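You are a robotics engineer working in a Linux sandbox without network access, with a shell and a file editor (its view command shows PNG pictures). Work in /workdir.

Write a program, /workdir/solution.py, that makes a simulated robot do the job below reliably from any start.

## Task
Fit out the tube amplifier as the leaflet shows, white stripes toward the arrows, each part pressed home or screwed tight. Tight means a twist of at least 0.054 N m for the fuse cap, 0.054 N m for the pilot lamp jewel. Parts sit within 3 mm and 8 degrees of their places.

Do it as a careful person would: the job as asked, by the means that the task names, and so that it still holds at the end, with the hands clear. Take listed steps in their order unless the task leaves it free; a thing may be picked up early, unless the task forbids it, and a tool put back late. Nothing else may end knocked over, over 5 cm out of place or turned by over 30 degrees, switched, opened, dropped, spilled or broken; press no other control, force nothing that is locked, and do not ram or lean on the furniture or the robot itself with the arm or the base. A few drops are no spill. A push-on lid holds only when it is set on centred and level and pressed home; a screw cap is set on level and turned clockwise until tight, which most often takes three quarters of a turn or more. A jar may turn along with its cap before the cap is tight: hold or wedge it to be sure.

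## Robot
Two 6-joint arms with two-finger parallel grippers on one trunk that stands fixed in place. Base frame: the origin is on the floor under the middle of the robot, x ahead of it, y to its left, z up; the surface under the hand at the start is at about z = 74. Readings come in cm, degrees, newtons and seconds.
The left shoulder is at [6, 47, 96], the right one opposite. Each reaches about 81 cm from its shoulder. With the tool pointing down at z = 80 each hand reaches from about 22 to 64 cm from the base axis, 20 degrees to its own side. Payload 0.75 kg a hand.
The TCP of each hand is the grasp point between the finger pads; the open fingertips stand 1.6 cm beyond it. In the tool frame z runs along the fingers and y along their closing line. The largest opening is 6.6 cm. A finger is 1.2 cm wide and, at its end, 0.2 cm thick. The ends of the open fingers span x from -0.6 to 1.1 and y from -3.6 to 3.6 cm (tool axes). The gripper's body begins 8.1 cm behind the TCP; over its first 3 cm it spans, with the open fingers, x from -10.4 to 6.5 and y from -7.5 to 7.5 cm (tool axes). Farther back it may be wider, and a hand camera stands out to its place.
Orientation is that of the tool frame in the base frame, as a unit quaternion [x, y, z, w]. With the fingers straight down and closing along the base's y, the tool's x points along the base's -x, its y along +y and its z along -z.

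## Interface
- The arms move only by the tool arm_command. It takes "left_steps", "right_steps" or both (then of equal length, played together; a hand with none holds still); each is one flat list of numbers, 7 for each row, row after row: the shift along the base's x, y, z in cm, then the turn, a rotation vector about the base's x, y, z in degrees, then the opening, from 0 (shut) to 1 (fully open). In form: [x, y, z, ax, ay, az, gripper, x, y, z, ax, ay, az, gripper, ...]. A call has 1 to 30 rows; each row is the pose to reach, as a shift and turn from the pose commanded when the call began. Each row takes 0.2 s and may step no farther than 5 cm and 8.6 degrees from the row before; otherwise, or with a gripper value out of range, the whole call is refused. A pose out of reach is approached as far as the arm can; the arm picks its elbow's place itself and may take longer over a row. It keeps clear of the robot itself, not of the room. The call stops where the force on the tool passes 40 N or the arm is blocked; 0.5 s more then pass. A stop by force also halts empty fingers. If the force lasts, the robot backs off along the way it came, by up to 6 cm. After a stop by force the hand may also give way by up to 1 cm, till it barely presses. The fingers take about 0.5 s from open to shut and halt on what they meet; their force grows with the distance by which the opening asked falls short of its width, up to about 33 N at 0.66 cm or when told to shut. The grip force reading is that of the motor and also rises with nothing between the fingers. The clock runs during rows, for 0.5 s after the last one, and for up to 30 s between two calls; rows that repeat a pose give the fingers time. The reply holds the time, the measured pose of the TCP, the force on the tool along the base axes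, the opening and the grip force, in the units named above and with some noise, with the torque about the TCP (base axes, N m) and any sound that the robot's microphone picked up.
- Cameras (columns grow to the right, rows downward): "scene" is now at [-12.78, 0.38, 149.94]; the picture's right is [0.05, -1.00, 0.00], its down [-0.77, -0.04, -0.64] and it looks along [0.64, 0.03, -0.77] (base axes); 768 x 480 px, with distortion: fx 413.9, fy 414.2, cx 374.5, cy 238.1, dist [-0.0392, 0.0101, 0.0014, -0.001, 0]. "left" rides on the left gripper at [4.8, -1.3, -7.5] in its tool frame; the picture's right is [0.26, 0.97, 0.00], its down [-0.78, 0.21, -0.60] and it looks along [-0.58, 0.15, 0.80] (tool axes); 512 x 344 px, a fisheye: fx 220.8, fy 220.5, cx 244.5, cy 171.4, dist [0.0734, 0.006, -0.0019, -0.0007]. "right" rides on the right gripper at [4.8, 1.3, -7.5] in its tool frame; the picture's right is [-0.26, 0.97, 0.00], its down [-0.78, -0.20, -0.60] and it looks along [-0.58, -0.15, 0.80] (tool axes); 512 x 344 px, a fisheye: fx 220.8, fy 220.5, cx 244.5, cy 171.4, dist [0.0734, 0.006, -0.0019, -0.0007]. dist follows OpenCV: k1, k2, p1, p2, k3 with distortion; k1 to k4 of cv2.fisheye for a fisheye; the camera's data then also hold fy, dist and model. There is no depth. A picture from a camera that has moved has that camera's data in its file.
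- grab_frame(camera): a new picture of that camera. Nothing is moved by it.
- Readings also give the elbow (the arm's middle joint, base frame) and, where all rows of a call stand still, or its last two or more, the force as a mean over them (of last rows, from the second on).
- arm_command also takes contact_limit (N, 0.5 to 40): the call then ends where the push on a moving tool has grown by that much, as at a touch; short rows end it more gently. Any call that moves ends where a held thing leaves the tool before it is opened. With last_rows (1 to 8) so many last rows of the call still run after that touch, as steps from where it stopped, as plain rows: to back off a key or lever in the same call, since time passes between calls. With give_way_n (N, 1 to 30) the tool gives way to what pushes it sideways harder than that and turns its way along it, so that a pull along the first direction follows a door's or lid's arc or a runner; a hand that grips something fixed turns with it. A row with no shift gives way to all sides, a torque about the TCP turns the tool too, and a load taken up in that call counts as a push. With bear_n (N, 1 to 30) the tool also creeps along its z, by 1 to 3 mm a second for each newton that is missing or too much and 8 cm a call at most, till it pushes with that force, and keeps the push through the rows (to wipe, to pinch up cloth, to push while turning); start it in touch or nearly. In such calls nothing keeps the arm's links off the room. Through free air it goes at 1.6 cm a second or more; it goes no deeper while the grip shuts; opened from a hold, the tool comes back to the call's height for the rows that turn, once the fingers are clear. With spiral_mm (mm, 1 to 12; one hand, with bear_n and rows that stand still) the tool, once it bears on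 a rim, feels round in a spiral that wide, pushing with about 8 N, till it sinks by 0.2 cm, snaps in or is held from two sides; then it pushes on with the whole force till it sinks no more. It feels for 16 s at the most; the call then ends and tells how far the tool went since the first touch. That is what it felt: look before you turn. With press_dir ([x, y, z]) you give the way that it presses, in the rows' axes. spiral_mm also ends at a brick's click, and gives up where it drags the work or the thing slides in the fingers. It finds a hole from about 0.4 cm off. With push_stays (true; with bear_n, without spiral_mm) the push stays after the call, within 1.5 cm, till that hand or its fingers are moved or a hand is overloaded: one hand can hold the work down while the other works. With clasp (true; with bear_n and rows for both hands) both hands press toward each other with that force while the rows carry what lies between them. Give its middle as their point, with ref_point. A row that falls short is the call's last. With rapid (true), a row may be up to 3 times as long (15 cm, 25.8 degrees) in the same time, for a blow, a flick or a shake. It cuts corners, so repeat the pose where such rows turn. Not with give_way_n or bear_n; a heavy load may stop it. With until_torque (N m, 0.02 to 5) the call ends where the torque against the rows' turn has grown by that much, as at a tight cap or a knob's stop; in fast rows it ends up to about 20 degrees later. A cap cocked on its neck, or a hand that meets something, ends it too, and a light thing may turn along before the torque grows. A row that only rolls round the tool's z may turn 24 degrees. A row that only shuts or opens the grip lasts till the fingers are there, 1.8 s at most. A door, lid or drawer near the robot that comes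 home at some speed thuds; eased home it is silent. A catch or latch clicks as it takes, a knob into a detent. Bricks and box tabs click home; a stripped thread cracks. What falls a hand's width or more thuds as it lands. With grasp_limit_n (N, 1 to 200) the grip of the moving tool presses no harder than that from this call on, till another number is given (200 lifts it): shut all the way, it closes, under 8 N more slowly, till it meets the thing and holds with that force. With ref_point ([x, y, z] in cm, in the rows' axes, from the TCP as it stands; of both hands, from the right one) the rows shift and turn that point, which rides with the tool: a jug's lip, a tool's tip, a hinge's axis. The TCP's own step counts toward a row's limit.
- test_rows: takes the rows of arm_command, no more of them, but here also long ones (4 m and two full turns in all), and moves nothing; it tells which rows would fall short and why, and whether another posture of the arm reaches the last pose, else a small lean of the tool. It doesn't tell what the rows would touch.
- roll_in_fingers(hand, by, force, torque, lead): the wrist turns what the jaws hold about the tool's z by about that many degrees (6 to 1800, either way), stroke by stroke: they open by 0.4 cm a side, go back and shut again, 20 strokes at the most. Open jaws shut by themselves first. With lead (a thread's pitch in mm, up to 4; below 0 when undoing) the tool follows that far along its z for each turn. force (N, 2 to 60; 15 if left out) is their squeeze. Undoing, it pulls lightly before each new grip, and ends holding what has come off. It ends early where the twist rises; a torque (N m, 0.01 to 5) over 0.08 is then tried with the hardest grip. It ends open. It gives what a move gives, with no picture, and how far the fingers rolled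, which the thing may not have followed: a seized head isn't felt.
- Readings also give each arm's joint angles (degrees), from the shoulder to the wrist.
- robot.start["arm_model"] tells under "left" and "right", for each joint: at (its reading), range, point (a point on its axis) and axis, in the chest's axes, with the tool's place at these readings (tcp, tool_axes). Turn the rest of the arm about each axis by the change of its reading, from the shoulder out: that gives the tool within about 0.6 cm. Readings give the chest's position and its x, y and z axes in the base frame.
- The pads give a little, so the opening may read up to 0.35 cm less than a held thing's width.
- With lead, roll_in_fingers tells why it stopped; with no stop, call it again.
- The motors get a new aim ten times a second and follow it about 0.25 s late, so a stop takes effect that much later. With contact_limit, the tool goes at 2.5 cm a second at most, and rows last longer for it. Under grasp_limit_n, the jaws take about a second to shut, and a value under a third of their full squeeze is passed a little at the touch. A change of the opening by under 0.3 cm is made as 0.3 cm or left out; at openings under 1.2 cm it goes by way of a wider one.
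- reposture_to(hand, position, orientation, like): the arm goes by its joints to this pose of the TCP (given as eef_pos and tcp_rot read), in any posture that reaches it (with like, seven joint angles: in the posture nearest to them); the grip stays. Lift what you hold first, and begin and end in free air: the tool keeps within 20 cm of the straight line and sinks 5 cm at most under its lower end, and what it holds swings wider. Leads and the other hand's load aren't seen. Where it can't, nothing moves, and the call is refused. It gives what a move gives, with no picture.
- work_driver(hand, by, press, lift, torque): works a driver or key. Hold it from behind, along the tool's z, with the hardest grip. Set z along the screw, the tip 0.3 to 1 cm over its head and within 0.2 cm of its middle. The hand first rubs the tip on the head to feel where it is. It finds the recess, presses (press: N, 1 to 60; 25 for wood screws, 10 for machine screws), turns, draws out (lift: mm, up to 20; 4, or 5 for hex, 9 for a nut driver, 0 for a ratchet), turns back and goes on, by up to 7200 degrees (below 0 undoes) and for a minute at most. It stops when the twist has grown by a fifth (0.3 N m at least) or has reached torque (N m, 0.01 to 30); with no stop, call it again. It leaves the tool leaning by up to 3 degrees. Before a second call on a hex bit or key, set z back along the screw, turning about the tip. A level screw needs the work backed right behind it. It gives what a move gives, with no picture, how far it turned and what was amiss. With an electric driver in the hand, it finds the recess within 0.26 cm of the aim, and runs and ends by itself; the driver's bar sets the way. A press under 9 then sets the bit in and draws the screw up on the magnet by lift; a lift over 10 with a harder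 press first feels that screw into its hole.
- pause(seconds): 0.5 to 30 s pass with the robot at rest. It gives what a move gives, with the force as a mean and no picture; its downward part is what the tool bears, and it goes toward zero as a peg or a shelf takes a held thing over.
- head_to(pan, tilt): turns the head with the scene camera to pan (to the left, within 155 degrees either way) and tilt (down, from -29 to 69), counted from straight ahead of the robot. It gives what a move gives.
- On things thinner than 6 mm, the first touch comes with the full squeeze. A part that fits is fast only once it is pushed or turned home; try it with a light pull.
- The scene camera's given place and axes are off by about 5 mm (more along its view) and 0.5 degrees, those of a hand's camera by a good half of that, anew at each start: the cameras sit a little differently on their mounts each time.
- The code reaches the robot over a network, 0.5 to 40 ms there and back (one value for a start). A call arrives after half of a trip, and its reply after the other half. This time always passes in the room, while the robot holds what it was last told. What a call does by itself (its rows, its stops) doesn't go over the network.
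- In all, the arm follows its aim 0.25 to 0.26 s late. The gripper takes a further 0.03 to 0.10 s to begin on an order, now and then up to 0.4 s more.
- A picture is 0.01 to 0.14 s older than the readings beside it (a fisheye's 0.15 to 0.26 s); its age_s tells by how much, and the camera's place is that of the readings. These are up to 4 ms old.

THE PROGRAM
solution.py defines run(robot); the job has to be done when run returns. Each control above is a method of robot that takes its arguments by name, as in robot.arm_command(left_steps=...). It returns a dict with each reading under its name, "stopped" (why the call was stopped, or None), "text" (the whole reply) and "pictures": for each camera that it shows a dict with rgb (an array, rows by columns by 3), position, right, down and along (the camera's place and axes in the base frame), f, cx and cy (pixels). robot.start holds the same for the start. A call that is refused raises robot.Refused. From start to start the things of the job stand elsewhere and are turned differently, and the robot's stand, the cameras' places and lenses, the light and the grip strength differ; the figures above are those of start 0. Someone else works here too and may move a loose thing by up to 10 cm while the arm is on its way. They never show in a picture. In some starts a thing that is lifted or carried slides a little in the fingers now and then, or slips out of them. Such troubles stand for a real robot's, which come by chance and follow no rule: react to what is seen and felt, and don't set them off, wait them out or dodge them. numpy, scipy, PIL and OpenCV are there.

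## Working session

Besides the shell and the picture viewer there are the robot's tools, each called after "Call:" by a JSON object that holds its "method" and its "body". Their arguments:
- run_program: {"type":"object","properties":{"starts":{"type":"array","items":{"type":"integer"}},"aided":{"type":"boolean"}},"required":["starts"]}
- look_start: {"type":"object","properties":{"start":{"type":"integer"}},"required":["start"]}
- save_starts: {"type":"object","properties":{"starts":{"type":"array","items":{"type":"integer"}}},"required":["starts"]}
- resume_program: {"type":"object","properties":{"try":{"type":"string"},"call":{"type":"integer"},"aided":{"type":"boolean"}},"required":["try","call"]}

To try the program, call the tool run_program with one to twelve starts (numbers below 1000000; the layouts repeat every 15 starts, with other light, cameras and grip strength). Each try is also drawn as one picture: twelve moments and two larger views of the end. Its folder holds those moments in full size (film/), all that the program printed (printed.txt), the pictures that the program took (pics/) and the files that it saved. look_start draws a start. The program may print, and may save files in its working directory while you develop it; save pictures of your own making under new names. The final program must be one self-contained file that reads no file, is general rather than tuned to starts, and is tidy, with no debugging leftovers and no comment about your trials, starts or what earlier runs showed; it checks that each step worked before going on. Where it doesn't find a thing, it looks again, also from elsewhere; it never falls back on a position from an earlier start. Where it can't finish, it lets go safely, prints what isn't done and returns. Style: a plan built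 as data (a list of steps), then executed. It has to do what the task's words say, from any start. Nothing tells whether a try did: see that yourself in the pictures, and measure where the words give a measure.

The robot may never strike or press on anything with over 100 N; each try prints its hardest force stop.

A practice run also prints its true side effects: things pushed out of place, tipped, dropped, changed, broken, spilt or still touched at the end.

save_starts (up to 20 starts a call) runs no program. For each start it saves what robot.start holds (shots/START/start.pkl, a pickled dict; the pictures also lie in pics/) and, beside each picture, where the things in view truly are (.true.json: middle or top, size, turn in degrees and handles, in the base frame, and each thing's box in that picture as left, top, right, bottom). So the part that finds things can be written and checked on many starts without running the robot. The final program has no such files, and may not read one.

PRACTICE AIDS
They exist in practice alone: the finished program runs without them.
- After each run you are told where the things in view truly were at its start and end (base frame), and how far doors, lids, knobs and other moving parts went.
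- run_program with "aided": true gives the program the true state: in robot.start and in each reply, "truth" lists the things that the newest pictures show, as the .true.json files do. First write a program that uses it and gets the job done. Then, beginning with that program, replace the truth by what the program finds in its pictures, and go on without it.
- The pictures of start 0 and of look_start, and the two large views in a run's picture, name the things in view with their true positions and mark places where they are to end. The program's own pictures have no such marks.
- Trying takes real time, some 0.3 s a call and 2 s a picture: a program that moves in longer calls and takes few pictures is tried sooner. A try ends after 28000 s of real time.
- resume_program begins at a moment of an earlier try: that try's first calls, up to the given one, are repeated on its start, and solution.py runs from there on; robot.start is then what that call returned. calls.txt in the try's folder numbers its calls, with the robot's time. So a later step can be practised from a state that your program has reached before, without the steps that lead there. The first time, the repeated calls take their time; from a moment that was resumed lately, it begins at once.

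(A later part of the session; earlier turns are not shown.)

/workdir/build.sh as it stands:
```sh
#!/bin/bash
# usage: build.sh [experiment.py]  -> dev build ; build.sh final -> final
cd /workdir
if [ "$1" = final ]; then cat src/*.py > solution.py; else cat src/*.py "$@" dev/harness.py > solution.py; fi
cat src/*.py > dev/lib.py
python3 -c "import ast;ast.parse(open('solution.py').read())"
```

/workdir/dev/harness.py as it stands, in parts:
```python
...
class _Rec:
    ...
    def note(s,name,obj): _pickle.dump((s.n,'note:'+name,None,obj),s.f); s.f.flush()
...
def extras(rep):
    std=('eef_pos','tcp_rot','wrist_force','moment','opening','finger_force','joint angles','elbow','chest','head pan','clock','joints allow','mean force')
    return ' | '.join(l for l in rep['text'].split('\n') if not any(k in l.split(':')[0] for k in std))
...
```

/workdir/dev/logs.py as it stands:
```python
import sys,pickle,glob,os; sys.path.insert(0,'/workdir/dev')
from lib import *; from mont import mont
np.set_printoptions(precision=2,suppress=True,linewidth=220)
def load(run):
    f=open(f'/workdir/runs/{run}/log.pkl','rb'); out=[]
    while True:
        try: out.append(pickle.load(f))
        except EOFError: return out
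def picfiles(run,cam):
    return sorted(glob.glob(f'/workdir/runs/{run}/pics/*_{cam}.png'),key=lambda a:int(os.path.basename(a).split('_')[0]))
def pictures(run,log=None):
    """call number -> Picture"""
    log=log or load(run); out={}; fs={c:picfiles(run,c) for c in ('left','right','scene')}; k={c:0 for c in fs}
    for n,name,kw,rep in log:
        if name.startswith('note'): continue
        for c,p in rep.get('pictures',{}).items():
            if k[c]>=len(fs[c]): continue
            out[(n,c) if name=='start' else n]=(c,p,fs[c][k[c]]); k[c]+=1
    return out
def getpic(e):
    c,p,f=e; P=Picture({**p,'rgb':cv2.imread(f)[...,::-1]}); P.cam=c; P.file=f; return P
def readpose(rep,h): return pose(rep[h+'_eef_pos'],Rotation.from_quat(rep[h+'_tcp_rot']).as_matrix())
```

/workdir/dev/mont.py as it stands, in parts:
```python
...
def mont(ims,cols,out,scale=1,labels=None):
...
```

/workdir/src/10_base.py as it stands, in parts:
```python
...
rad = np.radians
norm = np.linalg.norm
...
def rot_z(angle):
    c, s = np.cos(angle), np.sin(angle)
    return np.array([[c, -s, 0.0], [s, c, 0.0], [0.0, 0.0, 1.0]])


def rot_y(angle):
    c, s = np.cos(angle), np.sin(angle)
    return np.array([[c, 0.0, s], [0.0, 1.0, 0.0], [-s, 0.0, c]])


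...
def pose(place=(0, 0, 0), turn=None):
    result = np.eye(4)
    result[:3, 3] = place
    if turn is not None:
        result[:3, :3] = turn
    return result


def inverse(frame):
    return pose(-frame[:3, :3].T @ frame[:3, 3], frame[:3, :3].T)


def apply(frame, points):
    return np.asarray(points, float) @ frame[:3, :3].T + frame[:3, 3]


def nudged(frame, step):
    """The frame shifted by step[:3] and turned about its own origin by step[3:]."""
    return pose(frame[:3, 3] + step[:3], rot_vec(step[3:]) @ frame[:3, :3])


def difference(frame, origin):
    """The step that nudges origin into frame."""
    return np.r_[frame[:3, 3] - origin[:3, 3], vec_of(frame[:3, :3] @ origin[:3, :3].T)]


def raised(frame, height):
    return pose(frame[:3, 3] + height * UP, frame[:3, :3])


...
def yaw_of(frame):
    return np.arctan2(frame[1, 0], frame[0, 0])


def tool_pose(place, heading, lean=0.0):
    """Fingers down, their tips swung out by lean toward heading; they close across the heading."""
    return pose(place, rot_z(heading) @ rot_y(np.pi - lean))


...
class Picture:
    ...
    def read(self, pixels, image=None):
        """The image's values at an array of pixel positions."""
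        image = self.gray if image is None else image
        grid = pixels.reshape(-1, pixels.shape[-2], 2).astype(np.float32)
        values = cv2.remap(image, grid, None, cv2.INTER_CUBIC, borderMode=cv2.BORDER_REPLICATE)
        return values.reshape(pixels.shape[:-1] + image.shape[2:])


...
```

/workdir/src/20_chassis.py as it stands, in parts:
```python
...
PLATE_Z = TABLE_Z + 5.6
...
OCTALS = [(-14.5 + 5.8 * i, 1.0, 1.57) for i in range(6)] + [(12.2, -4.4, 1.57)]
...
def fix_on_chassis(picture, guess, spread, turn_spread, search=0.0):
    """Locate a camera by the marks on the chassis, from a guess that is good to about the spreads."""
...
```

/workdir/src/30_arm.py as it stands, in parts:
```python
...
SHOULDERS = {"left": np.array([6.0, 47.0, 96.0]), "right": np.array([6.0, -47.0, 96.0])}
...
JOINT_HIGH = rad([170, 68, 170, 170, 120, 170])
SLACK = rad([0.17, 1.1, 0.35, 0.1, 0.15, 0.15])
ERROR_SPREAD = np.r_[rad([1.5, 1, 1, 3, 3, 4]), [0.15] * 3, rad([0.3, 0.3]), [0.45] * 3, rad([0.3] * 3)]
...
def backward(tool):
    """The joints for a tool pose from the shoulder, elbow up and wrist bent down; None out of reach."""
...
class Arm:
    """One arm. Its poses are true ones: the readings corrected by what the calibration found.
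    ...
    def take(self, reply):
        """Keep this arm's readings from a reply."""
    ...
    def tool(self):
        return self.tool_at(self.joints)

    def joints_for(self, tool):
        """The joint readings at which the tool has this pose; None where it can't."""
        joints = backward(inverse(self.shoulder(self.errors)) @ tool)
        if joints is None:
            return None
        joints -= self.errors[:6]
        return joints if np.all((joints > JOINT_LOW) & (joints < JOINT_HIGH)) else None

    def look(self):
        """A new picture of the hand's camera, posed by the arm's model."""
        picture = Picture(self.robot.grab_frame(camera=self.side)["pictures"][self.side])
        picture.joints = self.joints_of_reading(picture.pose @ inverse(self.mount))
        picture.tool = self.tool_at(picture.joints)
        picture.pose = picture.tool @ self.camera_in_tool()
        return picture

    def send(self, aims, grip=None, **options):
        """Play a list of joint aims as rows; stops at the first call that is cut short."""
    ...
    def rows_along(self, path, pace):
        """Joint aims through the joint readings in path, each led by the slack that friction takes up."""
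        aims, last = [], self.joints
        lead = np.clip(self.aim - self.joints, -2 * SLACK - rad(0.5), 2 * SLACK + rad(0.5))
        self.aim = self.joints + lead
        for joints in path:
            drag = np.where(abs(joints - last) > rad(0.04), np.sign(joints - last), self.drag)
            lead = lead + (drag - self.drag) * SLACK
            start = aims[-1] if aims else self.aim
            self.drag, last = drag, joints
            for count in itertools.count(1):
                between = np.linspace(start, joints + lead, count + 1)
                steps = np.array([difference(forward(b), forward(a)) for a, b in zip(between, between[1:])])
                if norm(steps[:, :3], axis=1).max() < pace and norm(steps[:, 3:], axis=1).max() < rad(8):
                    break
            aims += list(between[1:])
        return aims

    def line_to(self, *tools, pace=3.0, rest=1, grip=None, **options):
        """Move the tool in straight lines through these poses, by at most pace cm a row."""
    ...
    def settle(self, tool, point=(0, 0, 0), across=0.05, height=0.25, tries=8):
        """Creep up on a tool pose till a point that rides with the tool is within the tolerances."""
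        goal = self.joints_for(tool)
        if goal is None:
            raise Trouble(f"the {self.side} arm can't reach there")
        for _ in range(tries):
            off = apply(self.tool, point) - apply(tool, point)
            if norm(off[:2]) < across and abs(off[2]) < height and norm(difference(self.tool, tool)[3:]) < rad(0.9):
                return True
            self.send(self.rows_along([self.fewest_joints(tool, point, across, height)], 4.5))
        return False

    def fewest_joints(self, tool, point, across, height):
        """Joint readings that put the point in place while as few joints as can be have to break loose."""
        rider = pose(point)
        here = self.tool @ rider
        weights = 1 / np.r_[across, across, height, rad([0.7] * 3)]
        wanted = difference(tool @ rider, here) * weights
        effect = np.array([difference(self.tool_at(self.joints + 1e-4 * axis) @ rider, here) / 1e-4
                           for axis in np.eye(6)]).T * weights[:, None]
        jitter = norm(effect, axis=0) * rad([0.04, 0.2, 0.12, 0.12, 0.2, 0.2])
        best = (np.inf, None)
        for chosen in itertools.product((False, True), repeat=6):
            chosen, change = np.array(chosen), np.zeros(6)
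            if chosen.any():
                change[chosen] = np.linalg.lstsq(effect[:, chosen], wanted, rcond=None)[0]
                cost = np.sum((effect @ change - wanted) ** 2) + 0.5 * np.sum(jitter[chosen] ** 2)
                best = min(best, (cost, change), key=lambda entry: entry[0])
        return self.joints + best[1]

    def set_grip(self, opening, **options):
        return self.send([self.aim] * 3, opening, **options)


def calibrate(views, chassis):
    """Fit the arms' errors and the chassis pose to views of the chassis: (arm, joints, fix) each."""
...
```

```bash
cd /workdir; cat > dev/aid.py <<'E'
PAD=np.array([0.3,0,1.0])
def true_thing(robot,name,near=None):
    c=[t for t in (robot.truth or []) if name in t['name']]
    if near is not None: c.sort(key=lambda t:norm(np.array(t['centre'])[:len(near)]-near))
    return c[0] if c else None
def tell(robot,name,near,tag=''):
    t=true_thing(robot,name,near); print('   TRUTH',tag,t and {k:t[k] for k in('centre','yaw','tilt','foot_top_z')})
    return t
def calib(robot,sides=('left','right')):
    arms={s:Arm(robot,s) for s in SHOULDERS}
    t=true_thing(robot,'chassis'); C=pose([*t['centre'][:2],PLATE_Z],rot_z(rad(t['yaw'])))
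    for a in arms.values(): a.line_to(tool_pose([28,a.sign*36,104],0))
    views=[]
    for a in [arms[s] for s in sides]:
        s=a.sign; a.line_to(tool_pose([42,s*22,98],0,rad(15)))
        for (x,y,z),hd,ln in [((-10,-6,14),20,10),((-8,-7,11),55,5),((-4,-9,11),45,35),((-13,-6,12),-10,30),((-16,-4,12),30,-10),((-15,-6,10),75,20),((-8,-9,9),10,10),((-12,-8,15),35,40)]:
            T=tool_pose(apply(C,[s*x,y,z]),-s*rad(hd),rad(ln))
            while a.joints_for(T) is None: T[:2,3]+=(SHOULDERS[a.side]-T[:3,3])[:2]*0.02
            a.line_to(T,rest=2); p=a.look()
            f=fix_on_chassis(p,inverse(C)@p.pose,1.0,rad(3),2.5)
            if f: views.append((a,p.joints,f)); C=calibrate(views,C)
        a.line_to(tool_pose([42,s*22,98],0,rad(15)),tool_pose([28,s*36,104],0))
    print(C[:3,3],np.degrees(yaw_of(C)),len(views))
    return arms,C
def grip_pose(point,heading,lean):
    return tool_pose(point,heading,lean)@pose(-PAD)
def save_state(robot,arms,C,**more):
    robot.note('state',({s:(a.errors,a.mount,a.aim,a.drag,a.grip) for s,a in arms.items()},C,more)); print('state at',robot.n)
def show(a,T,pt,tag):
    print(tag,'off',apply(a.tool,pt)-apply(T,pt),'rot',np.degrees(difference(a.tool,T)[3:]),'e',np.degrees(a.joints-a.aim),'F',a.force,'M',a.moment,'op',a.opening,a.reply[a.side+'_finger_force'],extras(a.reply))
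E
cat > dev/e7.py <<'E'
def run(robot):
    t=true_thing(robot,'power',[60,41]); print(t)
    arms,C=calib(robot,('left',)); L=arms['left']
    save_state(robot,arms,C)
    xy=np.array(t['centre'][:2]); dl=rad(t['yaw'])-yaw_of(C)
    hp=rad(-40); lean=rad(20); zg=82.5
    G=grip_pose([*xy,zg],hp+dl,lean)
    L.line_to(raised(G,12),grip=4.4); L.line_to(raised(G,5)); L.look(); tell(robot,'power',xy)
    L.settle(raised(G,4),PAD,0.1); L.line_to(G,pace=1.0); L.settle(G,PAD,0.1); show(L,G,PAD,'at grasp'); L.look()
    L.set_grip(0); show(L,G,PAD,'closed'); L.look(); tell(robot,'power',xy)
    held=inverse(L.tool)@pose([*xy,76.2],rot_z(rad(t['yaw'])))
    L.line_to(raised(L.tool,3),pace=0.7); show(L,G,PAD,'lifted'); L.look(); tell(robot,'power',xy)
    print('model',apply(L.tool@held,[0,0,4.05]))
    L.line_to(raised(G,13))
    S=C@pose(OCTALS[0]); T=S@inverse(held); pt=apply(held,[0,0,-1.4])
    L.line_to(raised(T,8),raised(T,2.2)); show(L,raised(T,2.2),pt,'hover')
    L.settle(raised(T,2),pt); show(L,raised(T,2),pt,'settled'); L.look(); tell(robot,'power',S[:2,3]); print('model',apply(L.tool@held,[0,0,4.05]),S[:3,3])
    save_state(robot,arms,C,held=held,S=S)
    base=L.aim.copy(); j0=L.joints.copy()
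    for d in np.arange(1.7,-1.6,-0.3):
        L.send([base+L.joints_for(raised(T,d))-L.joints_for(raised(T,2))]*2); show(L,T,pt,'d %.1f'%d); tell(robot,'power',S[:2,3])
        if L.reply['stopped']: break
    L.look(); tell(robot,'power',S[:2,3])
    L.set_grip(4.4); show(L,T,pt,'open'); L.line_to(raised(T,6)); L.look(); tell(robot,'power',S[:2,3])
E
./build.sh dev/aid.py dev/e7.py
```

```text
(no output)
```

Call:
{"method": "run_program", "body": {"starts": [4], "aided": true}}

```text
start 4: the program ran to its end; ended at 71 s after 56 calls; force stops 0; side effects: none; picture: runs/009_start4/film.png
truly, at the start (base frame, cm): amplifier chassis middle [49.8, -2.7, 80.1], turned -89.0 degrees; glass fuse middle [53.6, -32.9, 76.0], turned -83.0 degrees; power tube middle [66.0, 39.0, 80.2], turned -87.0 degrees; power tube middle [64.2, 32.8, 80.2], turned -142.0 degrees; power tube middle [62.4, 26.7, 80.2], turned -107.0 degrees; power tube middle [60.3, 40.7, 80.2], turned -52.0 degrees; rectifier tube middle [59.6, -35.6, 81.0], turned -108.0 degrees; plug-in capacitor middle [58.8, -28.9, 79.2], turned -53.0 degrees; plug-in capacitor middle [60.3, -41.8, 79.2], turned -133.0 degrees; preamp tube middle [58.5, 34.5, 78.3], turned -127.0 degrees; tube shield middle [39.7, 23.9, 77.1], turned -105.0 degrees; control knob middle [29.2, -13.6, 75.0], turned -65.0 degrees; preamp tube middle [56.7, 28.4, 78.3], turned -67.0 degrees; tube shield middle [34.6, 15.3, 77.1], turned -114.0 degrees; control knob middle [38.7, -25.6, 75.0], turned -102.0 degrees; preamp tube middle [51.3, 30.0, 78.3], turned -97.0 degrees
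truly, at the end (base frame, cm): amplifier chassis middle [49.8, -2.7, 80.1], turned -89.0 degrees; power tube middle [66.0, 39.0, 80.2], turned -87.0 degrees; power tube middle [64.2, 32.8, 80.2], turned -142.0 degrees; power tube middle [62.4, 26.7, 80.2], turned -107.0 degrees; power tube middle [51.5, 6.2, 82.7], turned -3.0 degrees; rectifier tube middle [59.6, -35.6, 81.0], turned -108.0 degrees; plug-in capacitor middle [58.8, -28.9, 79.2], turned -53.0 degrees; plug-in capacitor middle [60.3, -41.8, 79.2], turned -133.0 degrees; preamp tube middle [58.5, 34.5, 78.3], turned -127.0 degrees; tube shield middle [39.7, 23.9, 77.1], turned -105.0 degrees; control knob middle [29.2, -13.6, 75.0], turned -65.0 degrees; preamp tube middle [56.7, 28.4, 78.3], turned -67.0 degrees; tube shield middle [34.6, 15.3, 77.1], turned -114.0 degrees; control knob middle [38.7, -25.6, 75.0], turned -102.0 degrees; preamp tube middle [51.3, 30.0, 78.3], turned -97.0 degrees; tube shield middle [32.2, 26.9, 77.1], turned -117.0 degrees
[ 0.13  1.44 -0.39 -0.25  0.31  0.33] F [ 9.6 -8.   0. ] M [ 0.23  0.21 -0.04] op 2.97 33.3 
   TRUTH  {'centre': [51.4, 11.1, 87.7], 'yaw': -84.0, 'tilt': 6, 'foot_top_z': [82.1, 93.4]}
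d 0.8 off [ 0.55 -0.43  2.33] rot [-0.69 -1.   -0.15] e [ 0.18  1.21 -0.57 -0.34  0.46  0.46] F [10.9 -8.5  1.6] M [ 0.26  0.25 -0.01] op 2.97 33.2 
   TRUTH  {'centre': [51.5, 11.1, 87.7], 'yaw': -84.0, 'tilt': 6, 'foot_top_z': [82.1, 93.4]}
d 0.5 off [ 0.71 -0.58  2.35] rot [-0.96 -1.39 -0.16] e [ 0.14  1.   -0.74 -0.31  0.37  0.42] F [ 8.2 -6.8  2.4] M [ 0.27  0.21 -0.06] op 2.94 32.9 
   TRUTH  {'centre': [51.6, 11.0, 87.8], 'yaw': -84.0, 'tilt': 6, 'foot_top_z': [82.1, 93.4]}
d 0.2 off [ 0.68 -0.59  2.14] rot [-1.1  -1.45 -0.2 ] e [ 0.17  0.77 -0.48 -0.45  0.21  0.55] F [ 7.4 -5.   2.7] M [ 0.24  0.21 -0.02] op 2.94 33.6 
   TRUTH  {'centre': [51.5, 11.0, 87.5], 'yaw': -84.0, 'tilt': 6, 'foot_top_z': [81.9, 93.2]}
d -0.1 off [ 0.6  -0.57  1.95] rot [-1.11 -1.44 -0.22] e [ 0.14  0.53 -0.28 -0.45  0.25  0.53] F [ 9.  -5.8  2.8] M [ 0.25  0.26 -0.01] op 2.94 33.0 
   TRUTH  {'centre': [51.5, 11.0, 87.3], 'yaw': -84.0, 'tilt': 6, 'foot_top_z': [81.7, 93.0]}
d -0.4 off [ 0.63 -0.61  1.88] rot [-1.16 -1.56 -0.27] e [ 0.12  0.35 -0.39 -0.42  0.41  0.54] F [ 4.4 -3.8  3. ] M [ 0.29  0.25 -0.01] op 2.94 33.4 
   TRUTH  {'centre': [51.5, 11.0, 87.3], 'yaw': -84.0, 'tilt': 6, 'foot_top_z': [81.6, 92.9]}
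d -0.7 off [ 0.63 -0.63  1.74] rot [-1.21 -1.67 -0.28] e [ 0.08  0.14 -0.32 -0.37  0.44  0.5 ] F [ 6.7 -4.8  3.9] M [ 0.23  0.2  -0.08] op 2.94 33.1 
   TRUTH  {'centre': [51.5, 10.9, 87.1], 'yaw': -84.0, 'tilt': 6, 'foot_top_z': [81.5, 92.8]}
d -1.0 off [ 0.68 -0.7   1.66] rot [-1.4  -1.85 -0.34] e [ 0.09 -0.1  -0.28 -0.47  0.37  0.62] F [ 4.6 -3.8  3.9] M [ 0.25  0.26 -0.06] op 2.94 33.1 
   TRUTH  {'centre': [51.5, 10.9, 87.1], 'yaw': -84.0, 'tilt': 6, 'foot_top_z': [81.4, 92.7]}
d -1.3 off [ 0.71 -0.7   1.6 ] rot [-1.54 -1.92 -0.37] e [ 0.16 -0.35 -0.28 -0.6   0.49  0.76] F [ 3.2 -2.6  4.7] M [ 0.27  0.23 -0.02] op 2.94 32.6 
   TRUTH  {'centre': [51.6, 10.9, 87.0], 'yaw': -84.0, 'tilt': 6, 'foot_top_z': [81.3, 92.6]}
   TRUTH  {'centre': [51.6, 10.9, 87.0], 'yaw': -84.0, 'tilt': 6, 'foot_top_z': [81.3, 92.6]}
open off [ 0.69 -0.7   1.56] rot [-1.54 -1.92 -0.38] e [ 0.14 -0.36 -0.19 -0.6   0.41  0.75] F [-2.1  2.3  3.2] M [ 0.11  0.06 -0.03] op 4.44 0.0 
   TRUTH  {'centre': [51.5, 6.2, 82.7], 'yaw': -3.0, 'tilt': 90, 'foot_top_z': [80.4, 85.0]}
real time 73, cpu 2, calls 56
```

```bash
cd /workdir; head -24 runs/009_start4/printed.txt; python3 - <<'E'
import sys; sys.path.insert(0,'dev')
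from logs import *
run='009_start4'; log=load(run); P=pictures(run,log)
ks=[k for k in P if isinstance(k,int) and k>20]
mont([cv2.imread(P[k][2]) for k in ks],3,'v/a.png',1,ks)
E
```

```text
{'name': 'power tube', 'centre': [60.3, 40.7, 80.2], 'size': [3.3, 3.3, 10.9], 'yaw': -52.0, 'tilt': 0, 'foot_top_z': [74.8, 85.7]}
[51.03 -1.78 79.6 ] -87.93478872971717 8
state at 20
   TRUTH  {'centre': [60.3, 40.7, 80.2], 'yaw': -52.0, 'tilt': 0, 'foot_top_z': [74.8, 85.7]}
at grasp off [-0.08  0.02 -0.13] rot [ 0.05 -0.35 -0.15] e [ 0.11 -0.9   0.56 -0.05 -0.17 -0.12] F [4.3 0.1 5.1] M [0.01 0.31 0.02] op 4.39 0.2 
closed off [-0.07  0.   -0.14] rot [ 0.12 -0.24 -0.48] e [ 0.11 -0.82  0.4  -0.15  0.03  0.3 ] F [-5.2  1.3  5.5] M [ 0.04 -0.15  0.07] op 2.99 32.8 
   TRUTH  {'centre': [60.2, 39.8, 80.4], 'yaw': -48.0, 'tilt': 7, 'foot_top_z': [74.7, 86.1]}
lifted off [-0.03 -0.19  2.62] rot [ 0.07 -0.01 -0.51] e [-0.07  1.81  0.8  -0.2  -0.18  0.17] F [-0.8  0.3 -8.8] M [-0.13 -0.28  0.05] op 2.97 33.3 
   TRUTH  {'centre': [60.3, 39.6, 83.2], 'yaw': -48.0, 'tilt': 6, 'foot_top_z': [77.5, 88.9]}
model [60.33 40.51 83.01]
hover off [-0.02 -0.03  0.19] rot [-0.35 -0.02 -0.62] e [ 0.16 -0.93  0.69 -0.46 -0.39  0.74] F [ 2.2 -3.2  4.6] M [ 0.24  0.18 -0.06] op 2.97 33.5 
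settled off [-0.02 -0.04  0.09] rot [ 0.15  0.31 -0.02] e [ 0.18  2.11  0.35 -0.41  0.19  0.36] F [-1.   0.9 -8.2] M [-0.12 -0.26  0.02] op 2.97 33.0 
   TRUTH  {'centre': [51.0, 11.4, 87.5], 'yaw': -84.0, 'tilt': 6, 'foot_top_z': [81.8, 93.1]}
model [51.51 12.7  87.31] [51.5  12.75 81.17]
state at 41
d 1.7 off [ 0.1  -0.16  2.16] rot [-0.08  0.02 -0.06] e [ 0.17  1.88  0.1  -0.44  0.31  0.4 ] F [ 3.2 -2.7 -3.1] M [ 0.22  0.23 -0.05] op 2.97 33.3 
   TRUTH  {'centre': [51.1, 11.3, 87.6], 'yaw': -84.0, 'tilt': 6, 'foot_top_z': [81.9, 93.2]}
d 1.4 off [ 0.27 -0.27  2.26] rot [-0.35 -0.39 -0.11] e [ 0.17  1.61 -0.1  -0.43  0.29  0.44] F [ 8.3 -5.5 -1.1] M [ 0.21  0.21 -0.02] op 2.97 33.0 
   TRUTH  {'centre': [51.3, 11.2, 87.6], 'yaw': -84.0, 'tilt': 6, 'foot_top_z': [82.0, 93.3]}
d 1.1 off [ 0.46 -0.38  2.31] rot [-0.5  -0.81 -0.09] e [ 0.13  1.44 -0.39 -0.25  0.31  0.33] F [ 9.6 -8.   0. ] M [ 0.23  0.21 -0.04] op 2.97 33.3 
   TRUTH  {'centre': [51.4, 11.1, 87.7], 'yaw': -84.0, 'tilt': 6, 'foot_top_z': [82.1, 93.4]}
d 0.8 off [ 0.55 -0.43  2.33] rot [-0.69 -1.   -0.15] e [ 0.18  1.21 -0.57 -0.34  0.46  0.46] F [10.9 -8.5  1.6] M [ 0.26  0.25 -0.01] op 2.97 33.2 
   TRUTH  {'centre': [51.5, 11.1, 87.7], 'yaw': -84.0, 'tilt': 6, 'foot_top_z': [82.1, 93.4]}
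d 0.5 off [ 0.71 -0.58  2.35] rot [-0.96 -1.39 -0.16] e [ 0.14  1.   -0.74 -0.31  0.37  0.42] F [ 8.2 -6.8  2.4] M [ 0.27  0.21 -0.06] op 2.94 32.9 
```

View /workdir/v/a.png

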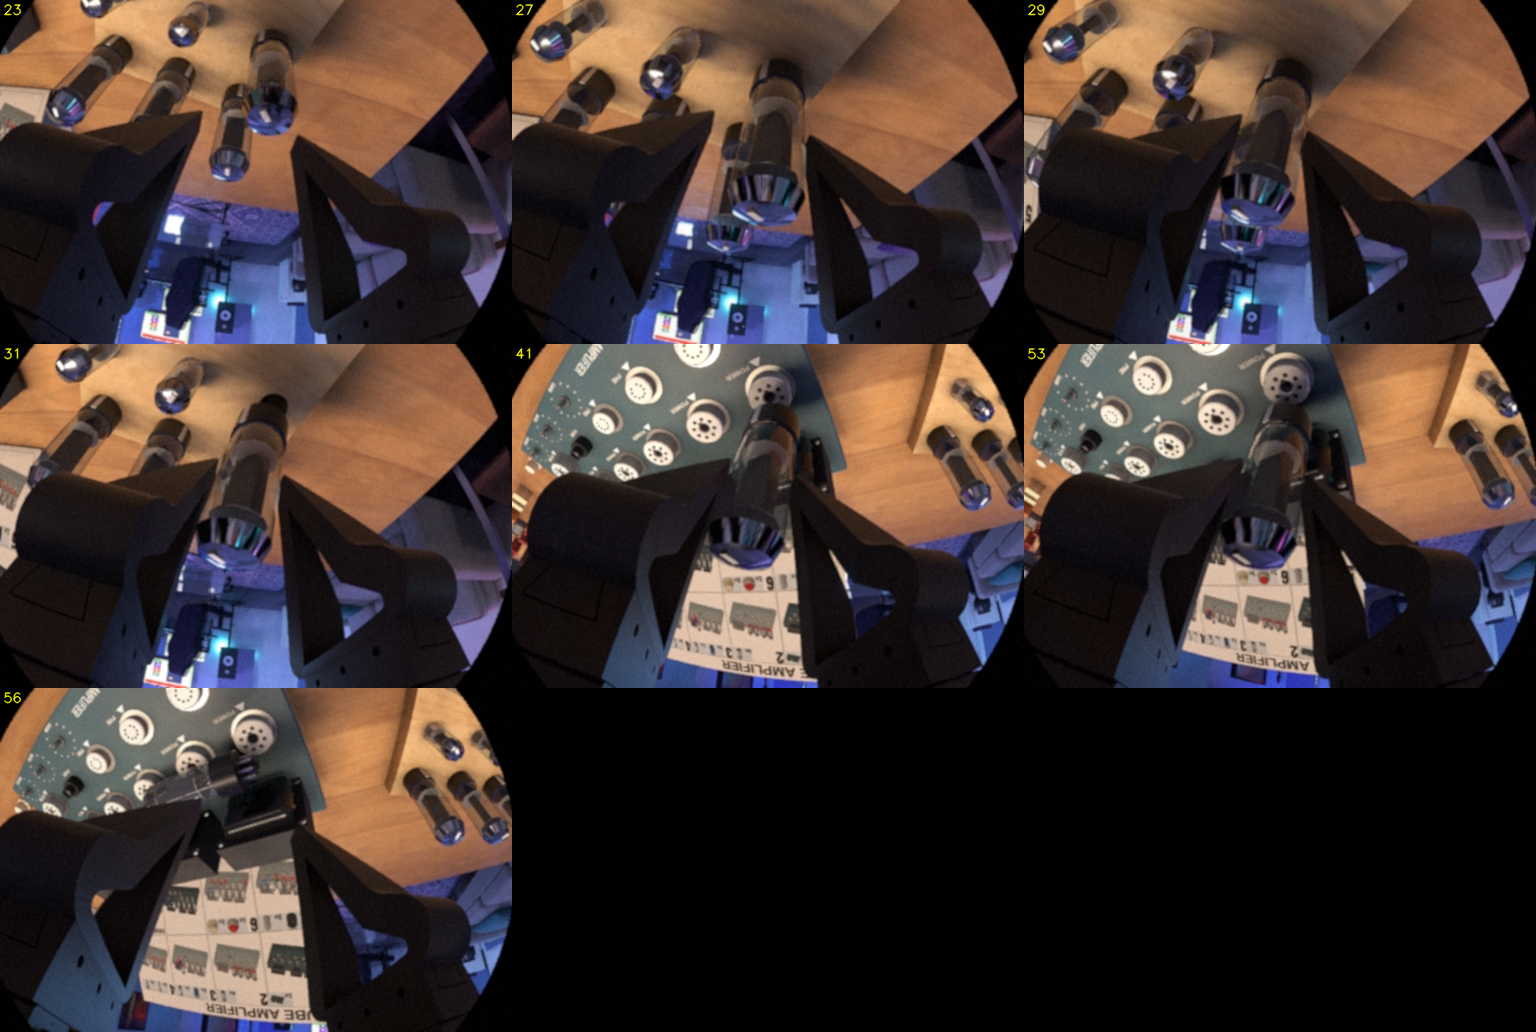

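```bash
cd /workdir; python3 - <<'E'
import sys; sys.path.insert(0,'dev')
from logs import *
# e = meas - cmd per joint at the end of each call, against the direction of last motion
for run in ('008_start4','009_start4'):
  log=load(run); rep0=log[0][3]
  for h in('left',):
    cmd=pose(readpose(rep0,h)[:3,3],rot_y(np.pi)); last=backward(pose(-SHOULDERS[h])@cmd)
    for n,name,kw,rep in log:
        if name=='arm_command' and h+'_steps' in kw:
            R=np.array(kw[h+'_steps']).reshape(-1,7); qs=[backward(pose(-SHOULDERS[h])@nudged(cmd,np.r_[r[:3],rad(r[3:6])])) for r in R]
            r=R[-1]; cmd=nudged(cmd,np.r_[r[:3],rad(r[3:6])])
            q=backward(pose(-SHOULDERS[h])@readpose(rep,h)); qc=qs[-1]
            if run[2]=='9' and n<42 or n<21: print(n,len(R),'q',np.degrees(q).round(0),'dq',np.degrees(q-last),'e',np.degrees(q-qc))
            last=q
E
```

```text
1 9 q [-27. -22. 115.  -0.  87. -27.] dq [ 14.09 -28.83  32.24  -0.15  -3.88  14.1 ] e [-0.33  1.3  -1.5   0.06  0.96 -0.2 ]
3 11 q [-39.   9.  97.  10.  64. -42.] dq [-12.32  30.92 -17.77  10.4  -22.82 -15.72] e [ 0.31 -0.55  0.49 -0.41  0.9   0.63]
4 9 q [-48.  35.  64.   5.  73. -29.] dq [ -9.29  25.2  -32.93  -5.21   8.99  12.87] e [ 0.44 -0.43  0.95  0.06 -0.11  0.21]
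6 8 q [-47.  40.  58.  -5.  78.   5.] dq [  1.21   5.78  -6.02 -10.15   5.6   34.83] e [ 0.06 -0.45  0.99 -0.32  0.02  0.07]
8 8 q [-53.  27.  88.   6.  31. -17.] dq [ -6.23 -13.25  30.06  11.16 -46.78 -22.35] e [ 0.24  1.86 -0.13 -0.91  0.5   0.91]
10 11 q [-53.  28.  83.  29.  61. -79.] dq [  0.46   0.85  -4.97  23.07  29.14 -62.5 ] e [-0.2  -0.27  0.72 -0.17  0.23  0.61]
12 11 q [-38.  45.  48.  -6.  98. -11.] dq [ 14.75  16.61 -34.87 -35.12  36.99  68.87] e [-0.13 -0.43  0.79  0.02  0.21 -0.41]
14 11 q [-36.  25.  89. -20.  53.  46.] dq [  2.18 -19.6   40.56 -14.26 -44.51  56.71] e [ 0.19  1.83 -0.46  0.16  1.27 -0.1 ]
16 13 q [-52.  37.  69.   5.  68. -46.] dq [-16.24  11.56 -19.4   25.64  14.9  -92.46] e [ 0.01 -0.54  0.87  0.14  0.24  0.  ]
18 8 q [-48.  13. 104.  17.  26. -30.] dq [  3.98 -23.68  35.22  11.13 -42.44  15.82] e [-0.15  1.52 -0.09 -0.49  0.63  0.26]
20 18 q [-26. -23. 115.  -3.  88. -28.] dq [ 21.61 -35.36  10.29 -20.    61.94   2.58] e [-0.22  0.62 -0.79  0.18  0.51 -0.13]
1 9 q [-27. -22. 115.  -0.  86. -27.] dq [ 14.11 -28.96  32.41  -0.1   -4.01  13.89] e [-0.31  1.16 -1.34  0.11  0.82 -0.42]
3 11 q [-39.  10.  96.  10.  64. -42.] dq [-12.56  31.27 -18.29  10.54 -22.23 -15.4 ] e [ 0.11 -0.47  0.31 -0.17  1.22  0.53]
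4 9 q [-48.  35.  64.   5.  73. -29.] dq [ -8.8   25.1  -32.85  -5.76   8.73  12.76] e [ 0.52 -0.24  0.5  -0.05  0.4   0.12]
6 8 q [-47.  40.  58.  -5.  78.   5.] dq [ 0.81  5.44 -5.31 -9.31  4.89 34.78] e [ 0.02 -0.5   1.03 -0.04 -0.08 -0.14]
8 8 q [-53.  27.  88.   6.  32. -17.] dq [ -6.2  -12.81  29.41  10.9  -45.86 -22.32] e [ 0.14  2.01 -0.51 -0.6   1.15  0.6 ]
10 11 q [-53.  27.  84.  30.  60. -80.] dq [  0.45   0.16  -4.13  23.55  28.06 -63.26] e [-0.24 -0.41  0.76  0.16  0.19  0.27]
12 11 q [-38.  44.  48.  -6.  97. -10.] dq [ 14.92  16.98 -35.09 -36.17  37.48  70.18] e [-0.15 -0.69  1.18  0.09 -0.25 -0.16]
14 11 q [-36.  25.  88. -20.  54.  46.] dq [  2.01 -19.16  39.67 -13.73 -43.71  56.03] e [ 0.19  1.82 -0.35 -0.01  1.16  0.03]
16 13 q [-52.  37.  69.   5.  68. -46.] dq [-15.94  11.24 -19.04  25.03  14.13 -92.11] e [ 0.1  -0.44  0.76 -0.1   0.23  0.13]
18 8 q [-48.  13. 105.  18.  25. -31.] dq [  3.65 -23.86  35.8   12.73 -42.62  14.65] e [-0.16  1.49  0.08 -0.15  0.47  0.07]
20 18 q [-27. -23. 115.  -4.  88. -28.] dq [ 21.6  -35.32  10.04 -21.73  62.33   3.75] e [-0.36  0.79 -0.87  0.36  0.59 -0.41]
21 17 q [-6. 26. 78. -3. 59. -3.] dq [ 20.65  48.63 -36.93   0.72 -28.68  24.2 ] e [ 0.04 -0.54  0.8  -0.09  0.68  0.27]
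22 4 q [-7. 29. 83. -3. 49. -5.] dq [ -0.72   3.44   5.39   0.75 -10.31  -1.2 ] e [ 0.35 -0.56 -0.26 -0.34  1.15  0.57]
24 1 q [-7. 30. 85. -3. 46. -5.] dq [-0.03  0.67  1.26 -0.01 -2.29 -0.06] e [ 0.29 -0.66 -0.12 -0.35  0.84  0.53]
25 7 q [-7. 34. 87. -3. 41. -5.] dq [ 0.11  3.6   2.25  0.05 -5.37 -0.18] e [ 0.38 -0.76  0.13 -0.48  0.91  0.49]
26 1 q [-7. 34. 87. -2. 40. -5.] dq [-0.1  -0.06  0.43  0.19 -0.93  0.14] e [ 0.34 -0.83  0.55 -0.28  0.41  0.16]
28 3 q [-7. 34. 87. -2. 40. -4.] dq [ 0.01  0.08 -0.16 -0.1   0.19  0.42] e [ 0.35 -0.74  0.4  -0.39  0.6   0.58]
30 8 q [-7. 31. 85. -3. 45. -4.] dq [-0.16 -2.35 -1.8  -0.14  4.37  0.01] e [ 0.17  1.86  0.82 -0.42  0.4   0.43]
32 6 q [-7. 25. 76. -3. 61. -5.] dq [ 0.28 -6.75 -9.47  0.05 16.05 -0.5 ] e [-0.14  1.59  1.34  0.03 -0.03 -0.16]
33 17 q [-36.  32.  75.  -6.  54.   5.] dq [-29.42   7.06  -0.73  -3.59  -6.73   9.6 ] e [ 0.19 -0.95  0.95 -0.44  0.11  0.64]
34 1 q [-36.  32.  75.  -6.  54.   4.] dq [ 0.22  0.76 -0.43  0.06  0.13 -0.68] e [ 0.03 -0.69  1.41 -0.39  0.24  0.71]
35 1 q [-36.  33.  74.  -6.  54.   4.] dq [-0.22  0.22 -0.35  0.    0.25  0.1 ] e [ 0.34 -0.47  1.06 -0.38  0.49  0.33]
36 1 q [-36.  33.  74.  -6.  54.   5.] dq [-0.02 -0.02 -0.06 -0.06 -0.02  0.52] e [ 0.32  2.02  0.07 -0.43  0.48  0.63]
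37 1 q [-36.  33.  74.  -6.  54.   4.] dq [ 0.17 -0.13  0.06  0.23 -0.02 -0.57] e [ 0.09  2.21 -0.2  -0.21  0.47  0.76]
38 1 q [-36.  32.  75.  -6.  54.   4.] dq [-0.26 -0.01  0.17 -0.15  0.24 -0.34] e [ 0.36  2.2  -0.23 -0.36  0.7   0.41]
39 1 q [-36.  32.  75.  -5.  54.   4.] dq [-0.14 -0.09  0.05  0.61 -0.07 -0.16] e [ 0.22  2.1   0.68 -0.3   0.63  0.25]
40 1 q [-36.  32.  74.  -6.  54.   4.] dq [ 0.03 -0.05 -0.15 -0.1   0.07  0.07] e [ 0.21  2.05  0.64 -0.4   0.7   0.32]
```

```bash
cd /workdir; python3 - <<'E'
import re
s=open('src/30_arm.py').read()
s=s.replace("SLACK = rad([0.17, 1.1, 0.35, 0.1, 0.15, 0.15])","SLACK = rad([0.13, 1.25, 0.5, 0.1, 0.15, 0.15])\nJITTER_ONWARD = rad([0.03, 0.1, 0.08, 0.1, 0.1, 0.15])\nJITTER_BACK = rad([0.05, 0.5, 0.3, 0.15, 0.18, 0.25])")
a=s.index("        jitter = norm(effect"); b=s.index("    def set_grip")
s=s[:a]+'''        best = (np.inf, None)
        for chosen in itertools.product((False, True), repeat=6):
            chosen, change = np.array(chosen), np.zeros(6)
            if chosen.any():
                part = effect[:, chosen]
                change[chosen] = np.linalg.solve(part.T @ part + np.eye(chosen.sum()) / rad(2) ** 2, part.T @ wanted)
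                jitter = norm(effect, axis=0) * np.where(change * self.drag > 0, JITTER_ONWARD, JITTER_BACK)
                cost = np.sum((effect @ change - wanted) ** 2) + 0.7 * np.sum(jitter[chosen] ** 2)
                best = min(best, (cost, change), key=lambda entry: entry[0])
        return self.joints + best[1]

'''+s[b:]
s=s.replace("            self.send(self.rows_along([self.fewest_joints(tool, point, across, height)], 4.5))","            aims = self.rows_along([self.fewest_joints(tool, point, across, height)], 4.5)\n            self.send(aims + aims[-1:] * 2)")
s=s.replace("abs(joints - last) > rad(0.04)","abs(joints - last) > rad(0.02)")
open('src/30_arm.py','w').write(s)
s=open('dev/aid.py').read()
s=s.replace("    print(C[:3,3],np.degrees(yaw_of(C)),len(views))","""    if len(sides)==1:
        a=arms[sides[0]]; sh=SHOULDERS[a.side]; u=C[:2,3]-sh[:2]; v=np.array(t['centre'][:2])-sh[:2]
        w=np.arctan2(v[1],v[0])-np.arctan2(u[1],u[0]); a.errors[0]+=w; C=pose(sh)@pose(turn=rot_z(w))@pose(-sh)@C
        r=np.array(t['centre'][:2])-C[:2,3]; a.errors[6:8]+=r; C[:2,3]+=r; print('gauge',np.degrees(w),r)
    print(C[:3,3],np.degrees(yaw_of(C)),len(views))""")
s+='''
def restore(robot):
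    import pickle,base64
    st,C,more=pickle.loads(base64.b64decode(STATE)); arms={}
    for s in st:
        a=arms[s]=Arm.__new__(Arm); a.robot=robot; a.side=s; a.sign=1 if s=='left' else -1
        a.errors,a.mount,a.aim,a.drag,a.grip=st[s]; a.take(robot.start)
    return arms,C,more
'''
open('dev/aid.py','w').write(s)
open('dev/state.py','w').write('''import sys,pickle,base64; sys.path.insert(0,'/workdir/dev')
from logs import load
o=[r for n,nm,k,r in load(sys.argv[1]) if nm=='note:state' and n==int(sys.argv[2])][-1]
open('/workdir/dev/st.py','w').write('STATE=%r\\n'%base64.b64encode(pickle.dumps(o)))
''')
E
cat > dev/e7.py <<'E'
def run(robot):
    t=true_thing(robot,'power',[60,41]); print(t)
    arms,C=calib(robot,('left',)); L=arms['left']
    save_state(robot,arms,C)
    xy=np.array(t['centre'][:2]); dl=rad(t['yaw'])-yaw_of(C)
    hp=rad(-40); lean=rad(20); zg=82.5
    G=grip_pose([*xy,zg],hp+dl,lean)
    L.line_to(raised(G,12),grip=4.4); L.line_to(raised(G,5)); L.look(); tell(robot,'power',xy)
    L.settle(raised(G,4),PAD,0.1); L.line_to(G,pace=1.0); L.settle(G,PAD,0.05); show(L,G,PAD,'at grasp'); L.look()
    L.set_grip(0); show(L,G,PAD,'closed'); L.look(); tell(robot,'power',xy)
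    held=inverse(L.tool)@pose([*xy,76.2],rot_z(rad(t['yaw'])))
    L.line_to(raised(L.tool,3),pace=0.7); show(L,G,PAD,'lifted'); L.look(); tell(robot,'power',xy)
    print('model',apply(L.tool@held,[0,0,4.05]))
    L.line_to(raised(G,13))
    S=C@pose(OCTALS[0]); T=S@inverse(held); pt=apply(held,[0,0,-1.4])
    L.line_to(raised(T,8),raised(T,3)); show(L,raised(T,3),pt,'hover')
    L.line_to(raised(T,2.3),pace=0.4,rest=2); show(L,raised(T,2.3),pt,'hover'); n=robot.n
    L.settle(raised(T,2),pt); show(L,raised(T,2),pt,'settled %d'%(robot.n-n)); L.look(); tell(robot,'power',S[:2,3]); print('model',apply(L.tool@held,[0,0,4.05]),S[:3,3])
    save_state(robot,arms,C,held=held,S=S)
    base=L.aim.copy(); j0=L.joints.copy()
    for d in np.arange(1.7,-2.6,-0.3):
        L.send([base+L.joints_for(raised(T,d))-L.joints_for(raised(T,2))]*2); show(L,T,pt,'d %.1f'%d); tell(robot,'power',S[:2,3])
        if L.reply['stopped']: break
    L.look(); tell(robot,'power',S[:2,3])
    L.set_grip(4.4); show(L,T,pt,'open'); L.line_to(raised(T,6)); L.look(); tell(robot,'power',S[:2,3])
E
./build.sh dev/aid.py dev/e7.py
```

```text
(no output)
```

Call:
{"method": "run_program", "body": {"starts": [4], "aided": true}}

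```text
start 4: the program ran to its end; ended at 81 s after 62 calls; force stops 0; side effects: none; picture: runs/010_start4/film.png
truly, at the start (base frame, cm): amplifier chassis middle [49.8, -2.7, 80.1], turned -89.0 degrees; glass fuse middle [53.6, -32.9, 76.0], turned -83.0 degrees; power tube middle [66.0, 39.0, 80.2], turned -87.0 degrees; power tube middle [64.2, 32.8, 80.2], turned -142.0 degrees; power tube middle [62.4, 26.7, 80.2], turned -107.0 degrees; power tube middle [60.3, 40.7, 80.2], turned -52.0 degrees; rectifier tube middle [59.6, -35.6, 81.0], turned -108.0 degrees; plug-in capacitor middle [58.8, -28.9, 79.2], turned -53.0 degrees; plug-in capacitor middle [60.3, -41.8, 79.2], turned -133.0 degrees; preamp tube middle [58.5, 34.5, 78.3], turned -127.0 degrees; tube shield middle [39.7, 23.9, 77.1], turned -105.0 degrees; control knob middle [29.2, -13.6, 75.0], turned -65.0 degrees; preamp tube middle [56.7, 28.4, 78.3], turned -67.0 degrees; tube shield middle [34.6, 15.3, 77.1], turned -114.0 degrees; control knob middle [38.7, -25.6, 75.0], turned -102.0 degrees; preamp tube middle [51.3, 30.0, 78.3], turned -97.0 degrees
truly, at the end (base frame, cm): amplifier chassis middle [49.8, -2.7, 80.1], turned -89.0 degrees; power tube middle [66.0, 39.0, 80.2], turned -87.0 degrees; power tube middle [64.2, 32.8, 80.2], turned -142.0 degrees; power tube middle [62.4, 26.7, 80.2], turned -107.0 degrees; power tube middle [50.4, 5.9, 82.7], turned 3.0 degrees; rectifier tube middle [59.6, -35.6, 81.0], turned -108.0 degrees; plug-in capacitor middle [58.8, -28.9, 79.2], turned -53.0 degrees; plug-in capacitor middle [60.3, -41.8, 79.2], turned -133.0 degrees; preamp tube middle [58.5, 34.5, 78.3], turned -127.0 degrees; tube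 shield middle [39.7, 23.9, 77.1], turned -105.0 degrees; control knob middle [29.2, -13.6, 75.0], turned -65.0 degrees; preamp tube middle [56.7, 28.4, 78.3], turned -67.0 degrees; tube shield middle [34.6, 15.3, 77.1], turned -114.0 degrees; control knob middle [38.7, -25.6, 75.0], turned -102.0 degrees; preamp tube middle [51.3, 30.0, 78.3], turned -97.0 degrees; tube shield middle [32.2, 26.9, 77.1], turned -117.0 degrees
.14] e [ 0.39 -1.65 -0.32 -0.53 -0.41  0.54] F [ 8.6 -6.4 16.5] M [ 0.39  0.2  -0.03] op 2.9 32.7 
   TRUTH  {'centre': [51.1, 11.1, 86.7], 'yaw': -88.0, 'tilt': 1, 'foot_top_z': [81.2, 92.1]}
d -0.4 off [ 0.73 -0.5   1.41] rot [-1.36 -2.01 -0.31] e [ 0.43 -2.01 -0.12 -0.62 -0.61  0.8 ] F [ 6.3 -4.9 17.2] M [ 0.27  0.07 -0.03] op 2.9 33.4 
   TRUTH  {'centre': [51.1, 11.1, 86.7], 'yaw': -88.0, 'tilt': 1, 'foot_top_z': [81.2, 92.1]}
d -0.7 off [ 0.73 -0.51  1.41] rot [-1.38 -2.   -0.2 ] e [ 0.41 -2.23 -0.34 -0.57 -0.18  0.64] F [-1.1  1.2 16.6] M [ 0.14  0.17 -0.04] op 2.9 32.5 
   TRUTH  {'centre': [51.1, 11.1, 86.7], 'yaw': -88.0, 'tilt': 1, 'foot_top_z': [81.2, 92.2]}
d -1.0 off [ 0.86 -0.57  1.43] rot [-1.4  -2.36 -0.17] e [ 0.33 -2.44 -0.53 -0.26 -0.08  0.4 ] F [ 6.7 -3.7 18.5] M [ 0.29  0.27 -0.04] op 2.9 33.7 
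   TRUTH  {'centre': [51.1, 11.0, 86.7], 'yaw': -88.0, 'tilt': 2, 'foot_top_z': [81.1, 92.2]}
d -1.3 off [ 0.93 -0.66  1.42] rot [-1.6  -2.55 -0.23] e [ 0.33 -2.66 -0.66 -0.33  0.    0.48] F [ 3.3 -2.7 19.9] M [ 0.3   0.24 -0.05] op 2.9 33.0 
   TRUTH  {'centre': [51.2, 11.0, 86.7], 'yaw': -87.0, 'tilt': 3, 'foot_top_z': [81.1, 92.2]}
d -1.6 off [ 1.1  -0.79  1.43] rot [-1.86 -2.93 -0.24] e [ 0.32 -2.87 -0.78 -0.29 -0.13  0.47] F [ 1.1 -1.  21.4] M [ 0.35  0.18 -0.07] op 2.9 33.3 
   TRUTH  {'centre': [51.3, 10.9, 86.7], 'yaw': -87.0, 'tilt': 4, 'foot_top_z': [81.1, 92.2]}
d -1.9 off [ 1.19 -0.89  1.41] rot [-2.06 -3.12 -0.29] e [ 0.33 -3.06 -0.94 -0.37 -0.05  0.57] F [ 1.4  0.4 21.7] M [ 0.32  0.2  -0.05] op 2.9 33.4 
   TRUTH  {'centre': [51.3, 10.9, 86.7], 'yaw': -87.0, 'tilt': 4, 'foot_top_z': [81.0, 92.3]}
d -2.2 off [ 1.37 -1.01  1.38] rot [-2.34 -3.51 -0.35] e [ 0.35 -3.24 -1.   -0.38 -0.28  0.64] F [ 1.7 -1.3 24.7] M [ 0.36  0.19 -0.05] op 2.9 32.8 
   TRUTH  {'centre': [51.4, 10.8, 86.6], 'yaw': -86.0, 'tilt': 6, 'foot_top_z': [81.0, 92.3]}
d -2.5 off [ 1.49 -1.12  1.36] rot [-2.57 -3.81 -0.4 ] e [ 0.35 -3.45 -1.1  -0.41 -0.35  0.71] F [ 7.1 -5.  26.5] M [ 0.36  0.16 -0.08] op 2.9 33.1 
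   TRUTH  {'centre': [51.5, 10.7, 86.6], 'yaw': -86.0, 'tilt': 7, 'foot_top_z': [81.0, 92.3]}
   TRUTH  {'centre': [51.5, 10.7, 86.6], 'yaw': -86.0, 'tilt': 7, 'foot_top_z': [81.0, 92.3]}
open off [ 0.08 -0.06 -2.26] rot [-0.16 -0.42 -0.26] e [ 0.36 -0.78  0.35 -0.6  -0.32  0.67] F [ 1.3 -2.1  4.1] M [-0.05 -0.26  0.01] op 4.39 0.0 
   TRUTH  {'centre': [50.4, 5.9, 82.7], 'yaw': 3.0, 'tilt': 90, 'foot_top_z': [80.7, 84.7]}
real time 73, cpu 2, calls 62
```

```bash
cd /workdir; head -20 runs/010_start4/printed.txt
```

```text
{'name': 'power tube', 'centre': [60.3, 40.7, 80.2], 'size': [3.3, 3.3, 10.9], 'yaw': -52.0, 'tilt': 0, 'foot_top_z': [74.8, 85.7]}
gauge -1.3146087162665787 [-0.09  0.1 ]
[49.8 -2.7 79.6] -89.2018146015005 8
state at 20
   TRUTH  {'centre': [60.3, 40.7, 80.2], 'yaw': -52.0, 'tilt': 0, 'foot_top_z': [74.8, 85.7]}
at grasp off [ 0.15 -0.14 -0.35] rot [ 0.   -0.89 -0.02] e [ 0.15 -0.52  0.47 -0.21 -0.18  0.17] F [-2.8  0.3  3.8] M [-0.07  0.32  0.02] op 4.39 0.0 
closed off [ 0.16 -0.14 -0.35] rot [ 0.02 -0.89 -0.13] e [ 0.16 -0.5   0.44 -0.25 -0.17  0.32] F [-3.7  0.8  3. ] M [-0.02  0.36  0.02] op 2.92 33.6 
   TRUTH  {'centre': [60.3, 40.7, 80.3], 'yaw': -51.0, 'tilt': 0, 'foot_top_z': [74.8, 85.7]}
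lifted off [ 0.35 -0.2   3.18] rot [-0.02 -1.49 -0.26] e [ 0.12  1.6   1.18 -0.24 -0.42  0.4 ] F [ 0.1  1.2 -8.8] M [ 0.02 -0.29 -0.02] op 2.92 33.0 
   TRUTH  {'centre': [60.5, 40.6, 83.8], 'yaw': -52.0, 'tilt': 1, 'foot_top_z': [78.4, 89.3]}
model [60.52 40.63 83.77]
hover off [-0.19  0.34 -0.55] rot [ 0.45  0.52 -0.3 ] e [ 0.36 -0.43 -0.13 -0.45  0.07  0.82] F [ 2.6 -2.   5.6] M [ 0.28  0.18 -0.05] op 2.92 33.1 
hover off [-0.09  0.1  -0.14] rot [-0.02  0.09  0.44] e [ 0.36 -0.54  0.34 -0.54 -0.23  0.6 ] F [-0.8  1.8  3.6] M [ 0.06  0.21 -0.03] op 2.92 32.9 
settled 1 off [0.02 0.04 0.02] rot [-0.   -0.05  0.08] e [ 0.42 -0.5   0.21 -0.6  -0.07  0.37] F [-1.3  1.3  3.7] M [ 0.24  0.23 -0.01] op 2.92 32.7 
   TRUTH  {'centre': [50.7, 11.4, 87.2], 'yaw': -89.0, 'tilt': 0, 'foot_top_z': [81.7, 92.6]}
model [50.61 11.85 87.24] [50.6  11.81 81.17]
state at 43
d 1.7 off [ 0.13 -0.05  1.78] rot [-0.09 -0.25  0.07] e [ 0.39 -0.45  0.06 -0.52 -0.18  0.33] F [ 2.6 -1.9  4.7] M [0.22 0.22 0.  ] op 2.92 33.6 
   TRUTH  {'centre': [50.8, 11.4, 87.0], 'yaw': -89.0, 'tilt': 0, 'foot_top_z': [81.5, 92.4]}
d 1.4 off [ 0.15 -0.06  1.58] rot [-0.13 -0.35  0.05] e [ 0.39 -0.56  0.08 -0.49 -0.2   0.33] F [ 3.4 -1.5  5.9] M [ 0.24  0.28 -0.02] op 2.92 32.9 
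```

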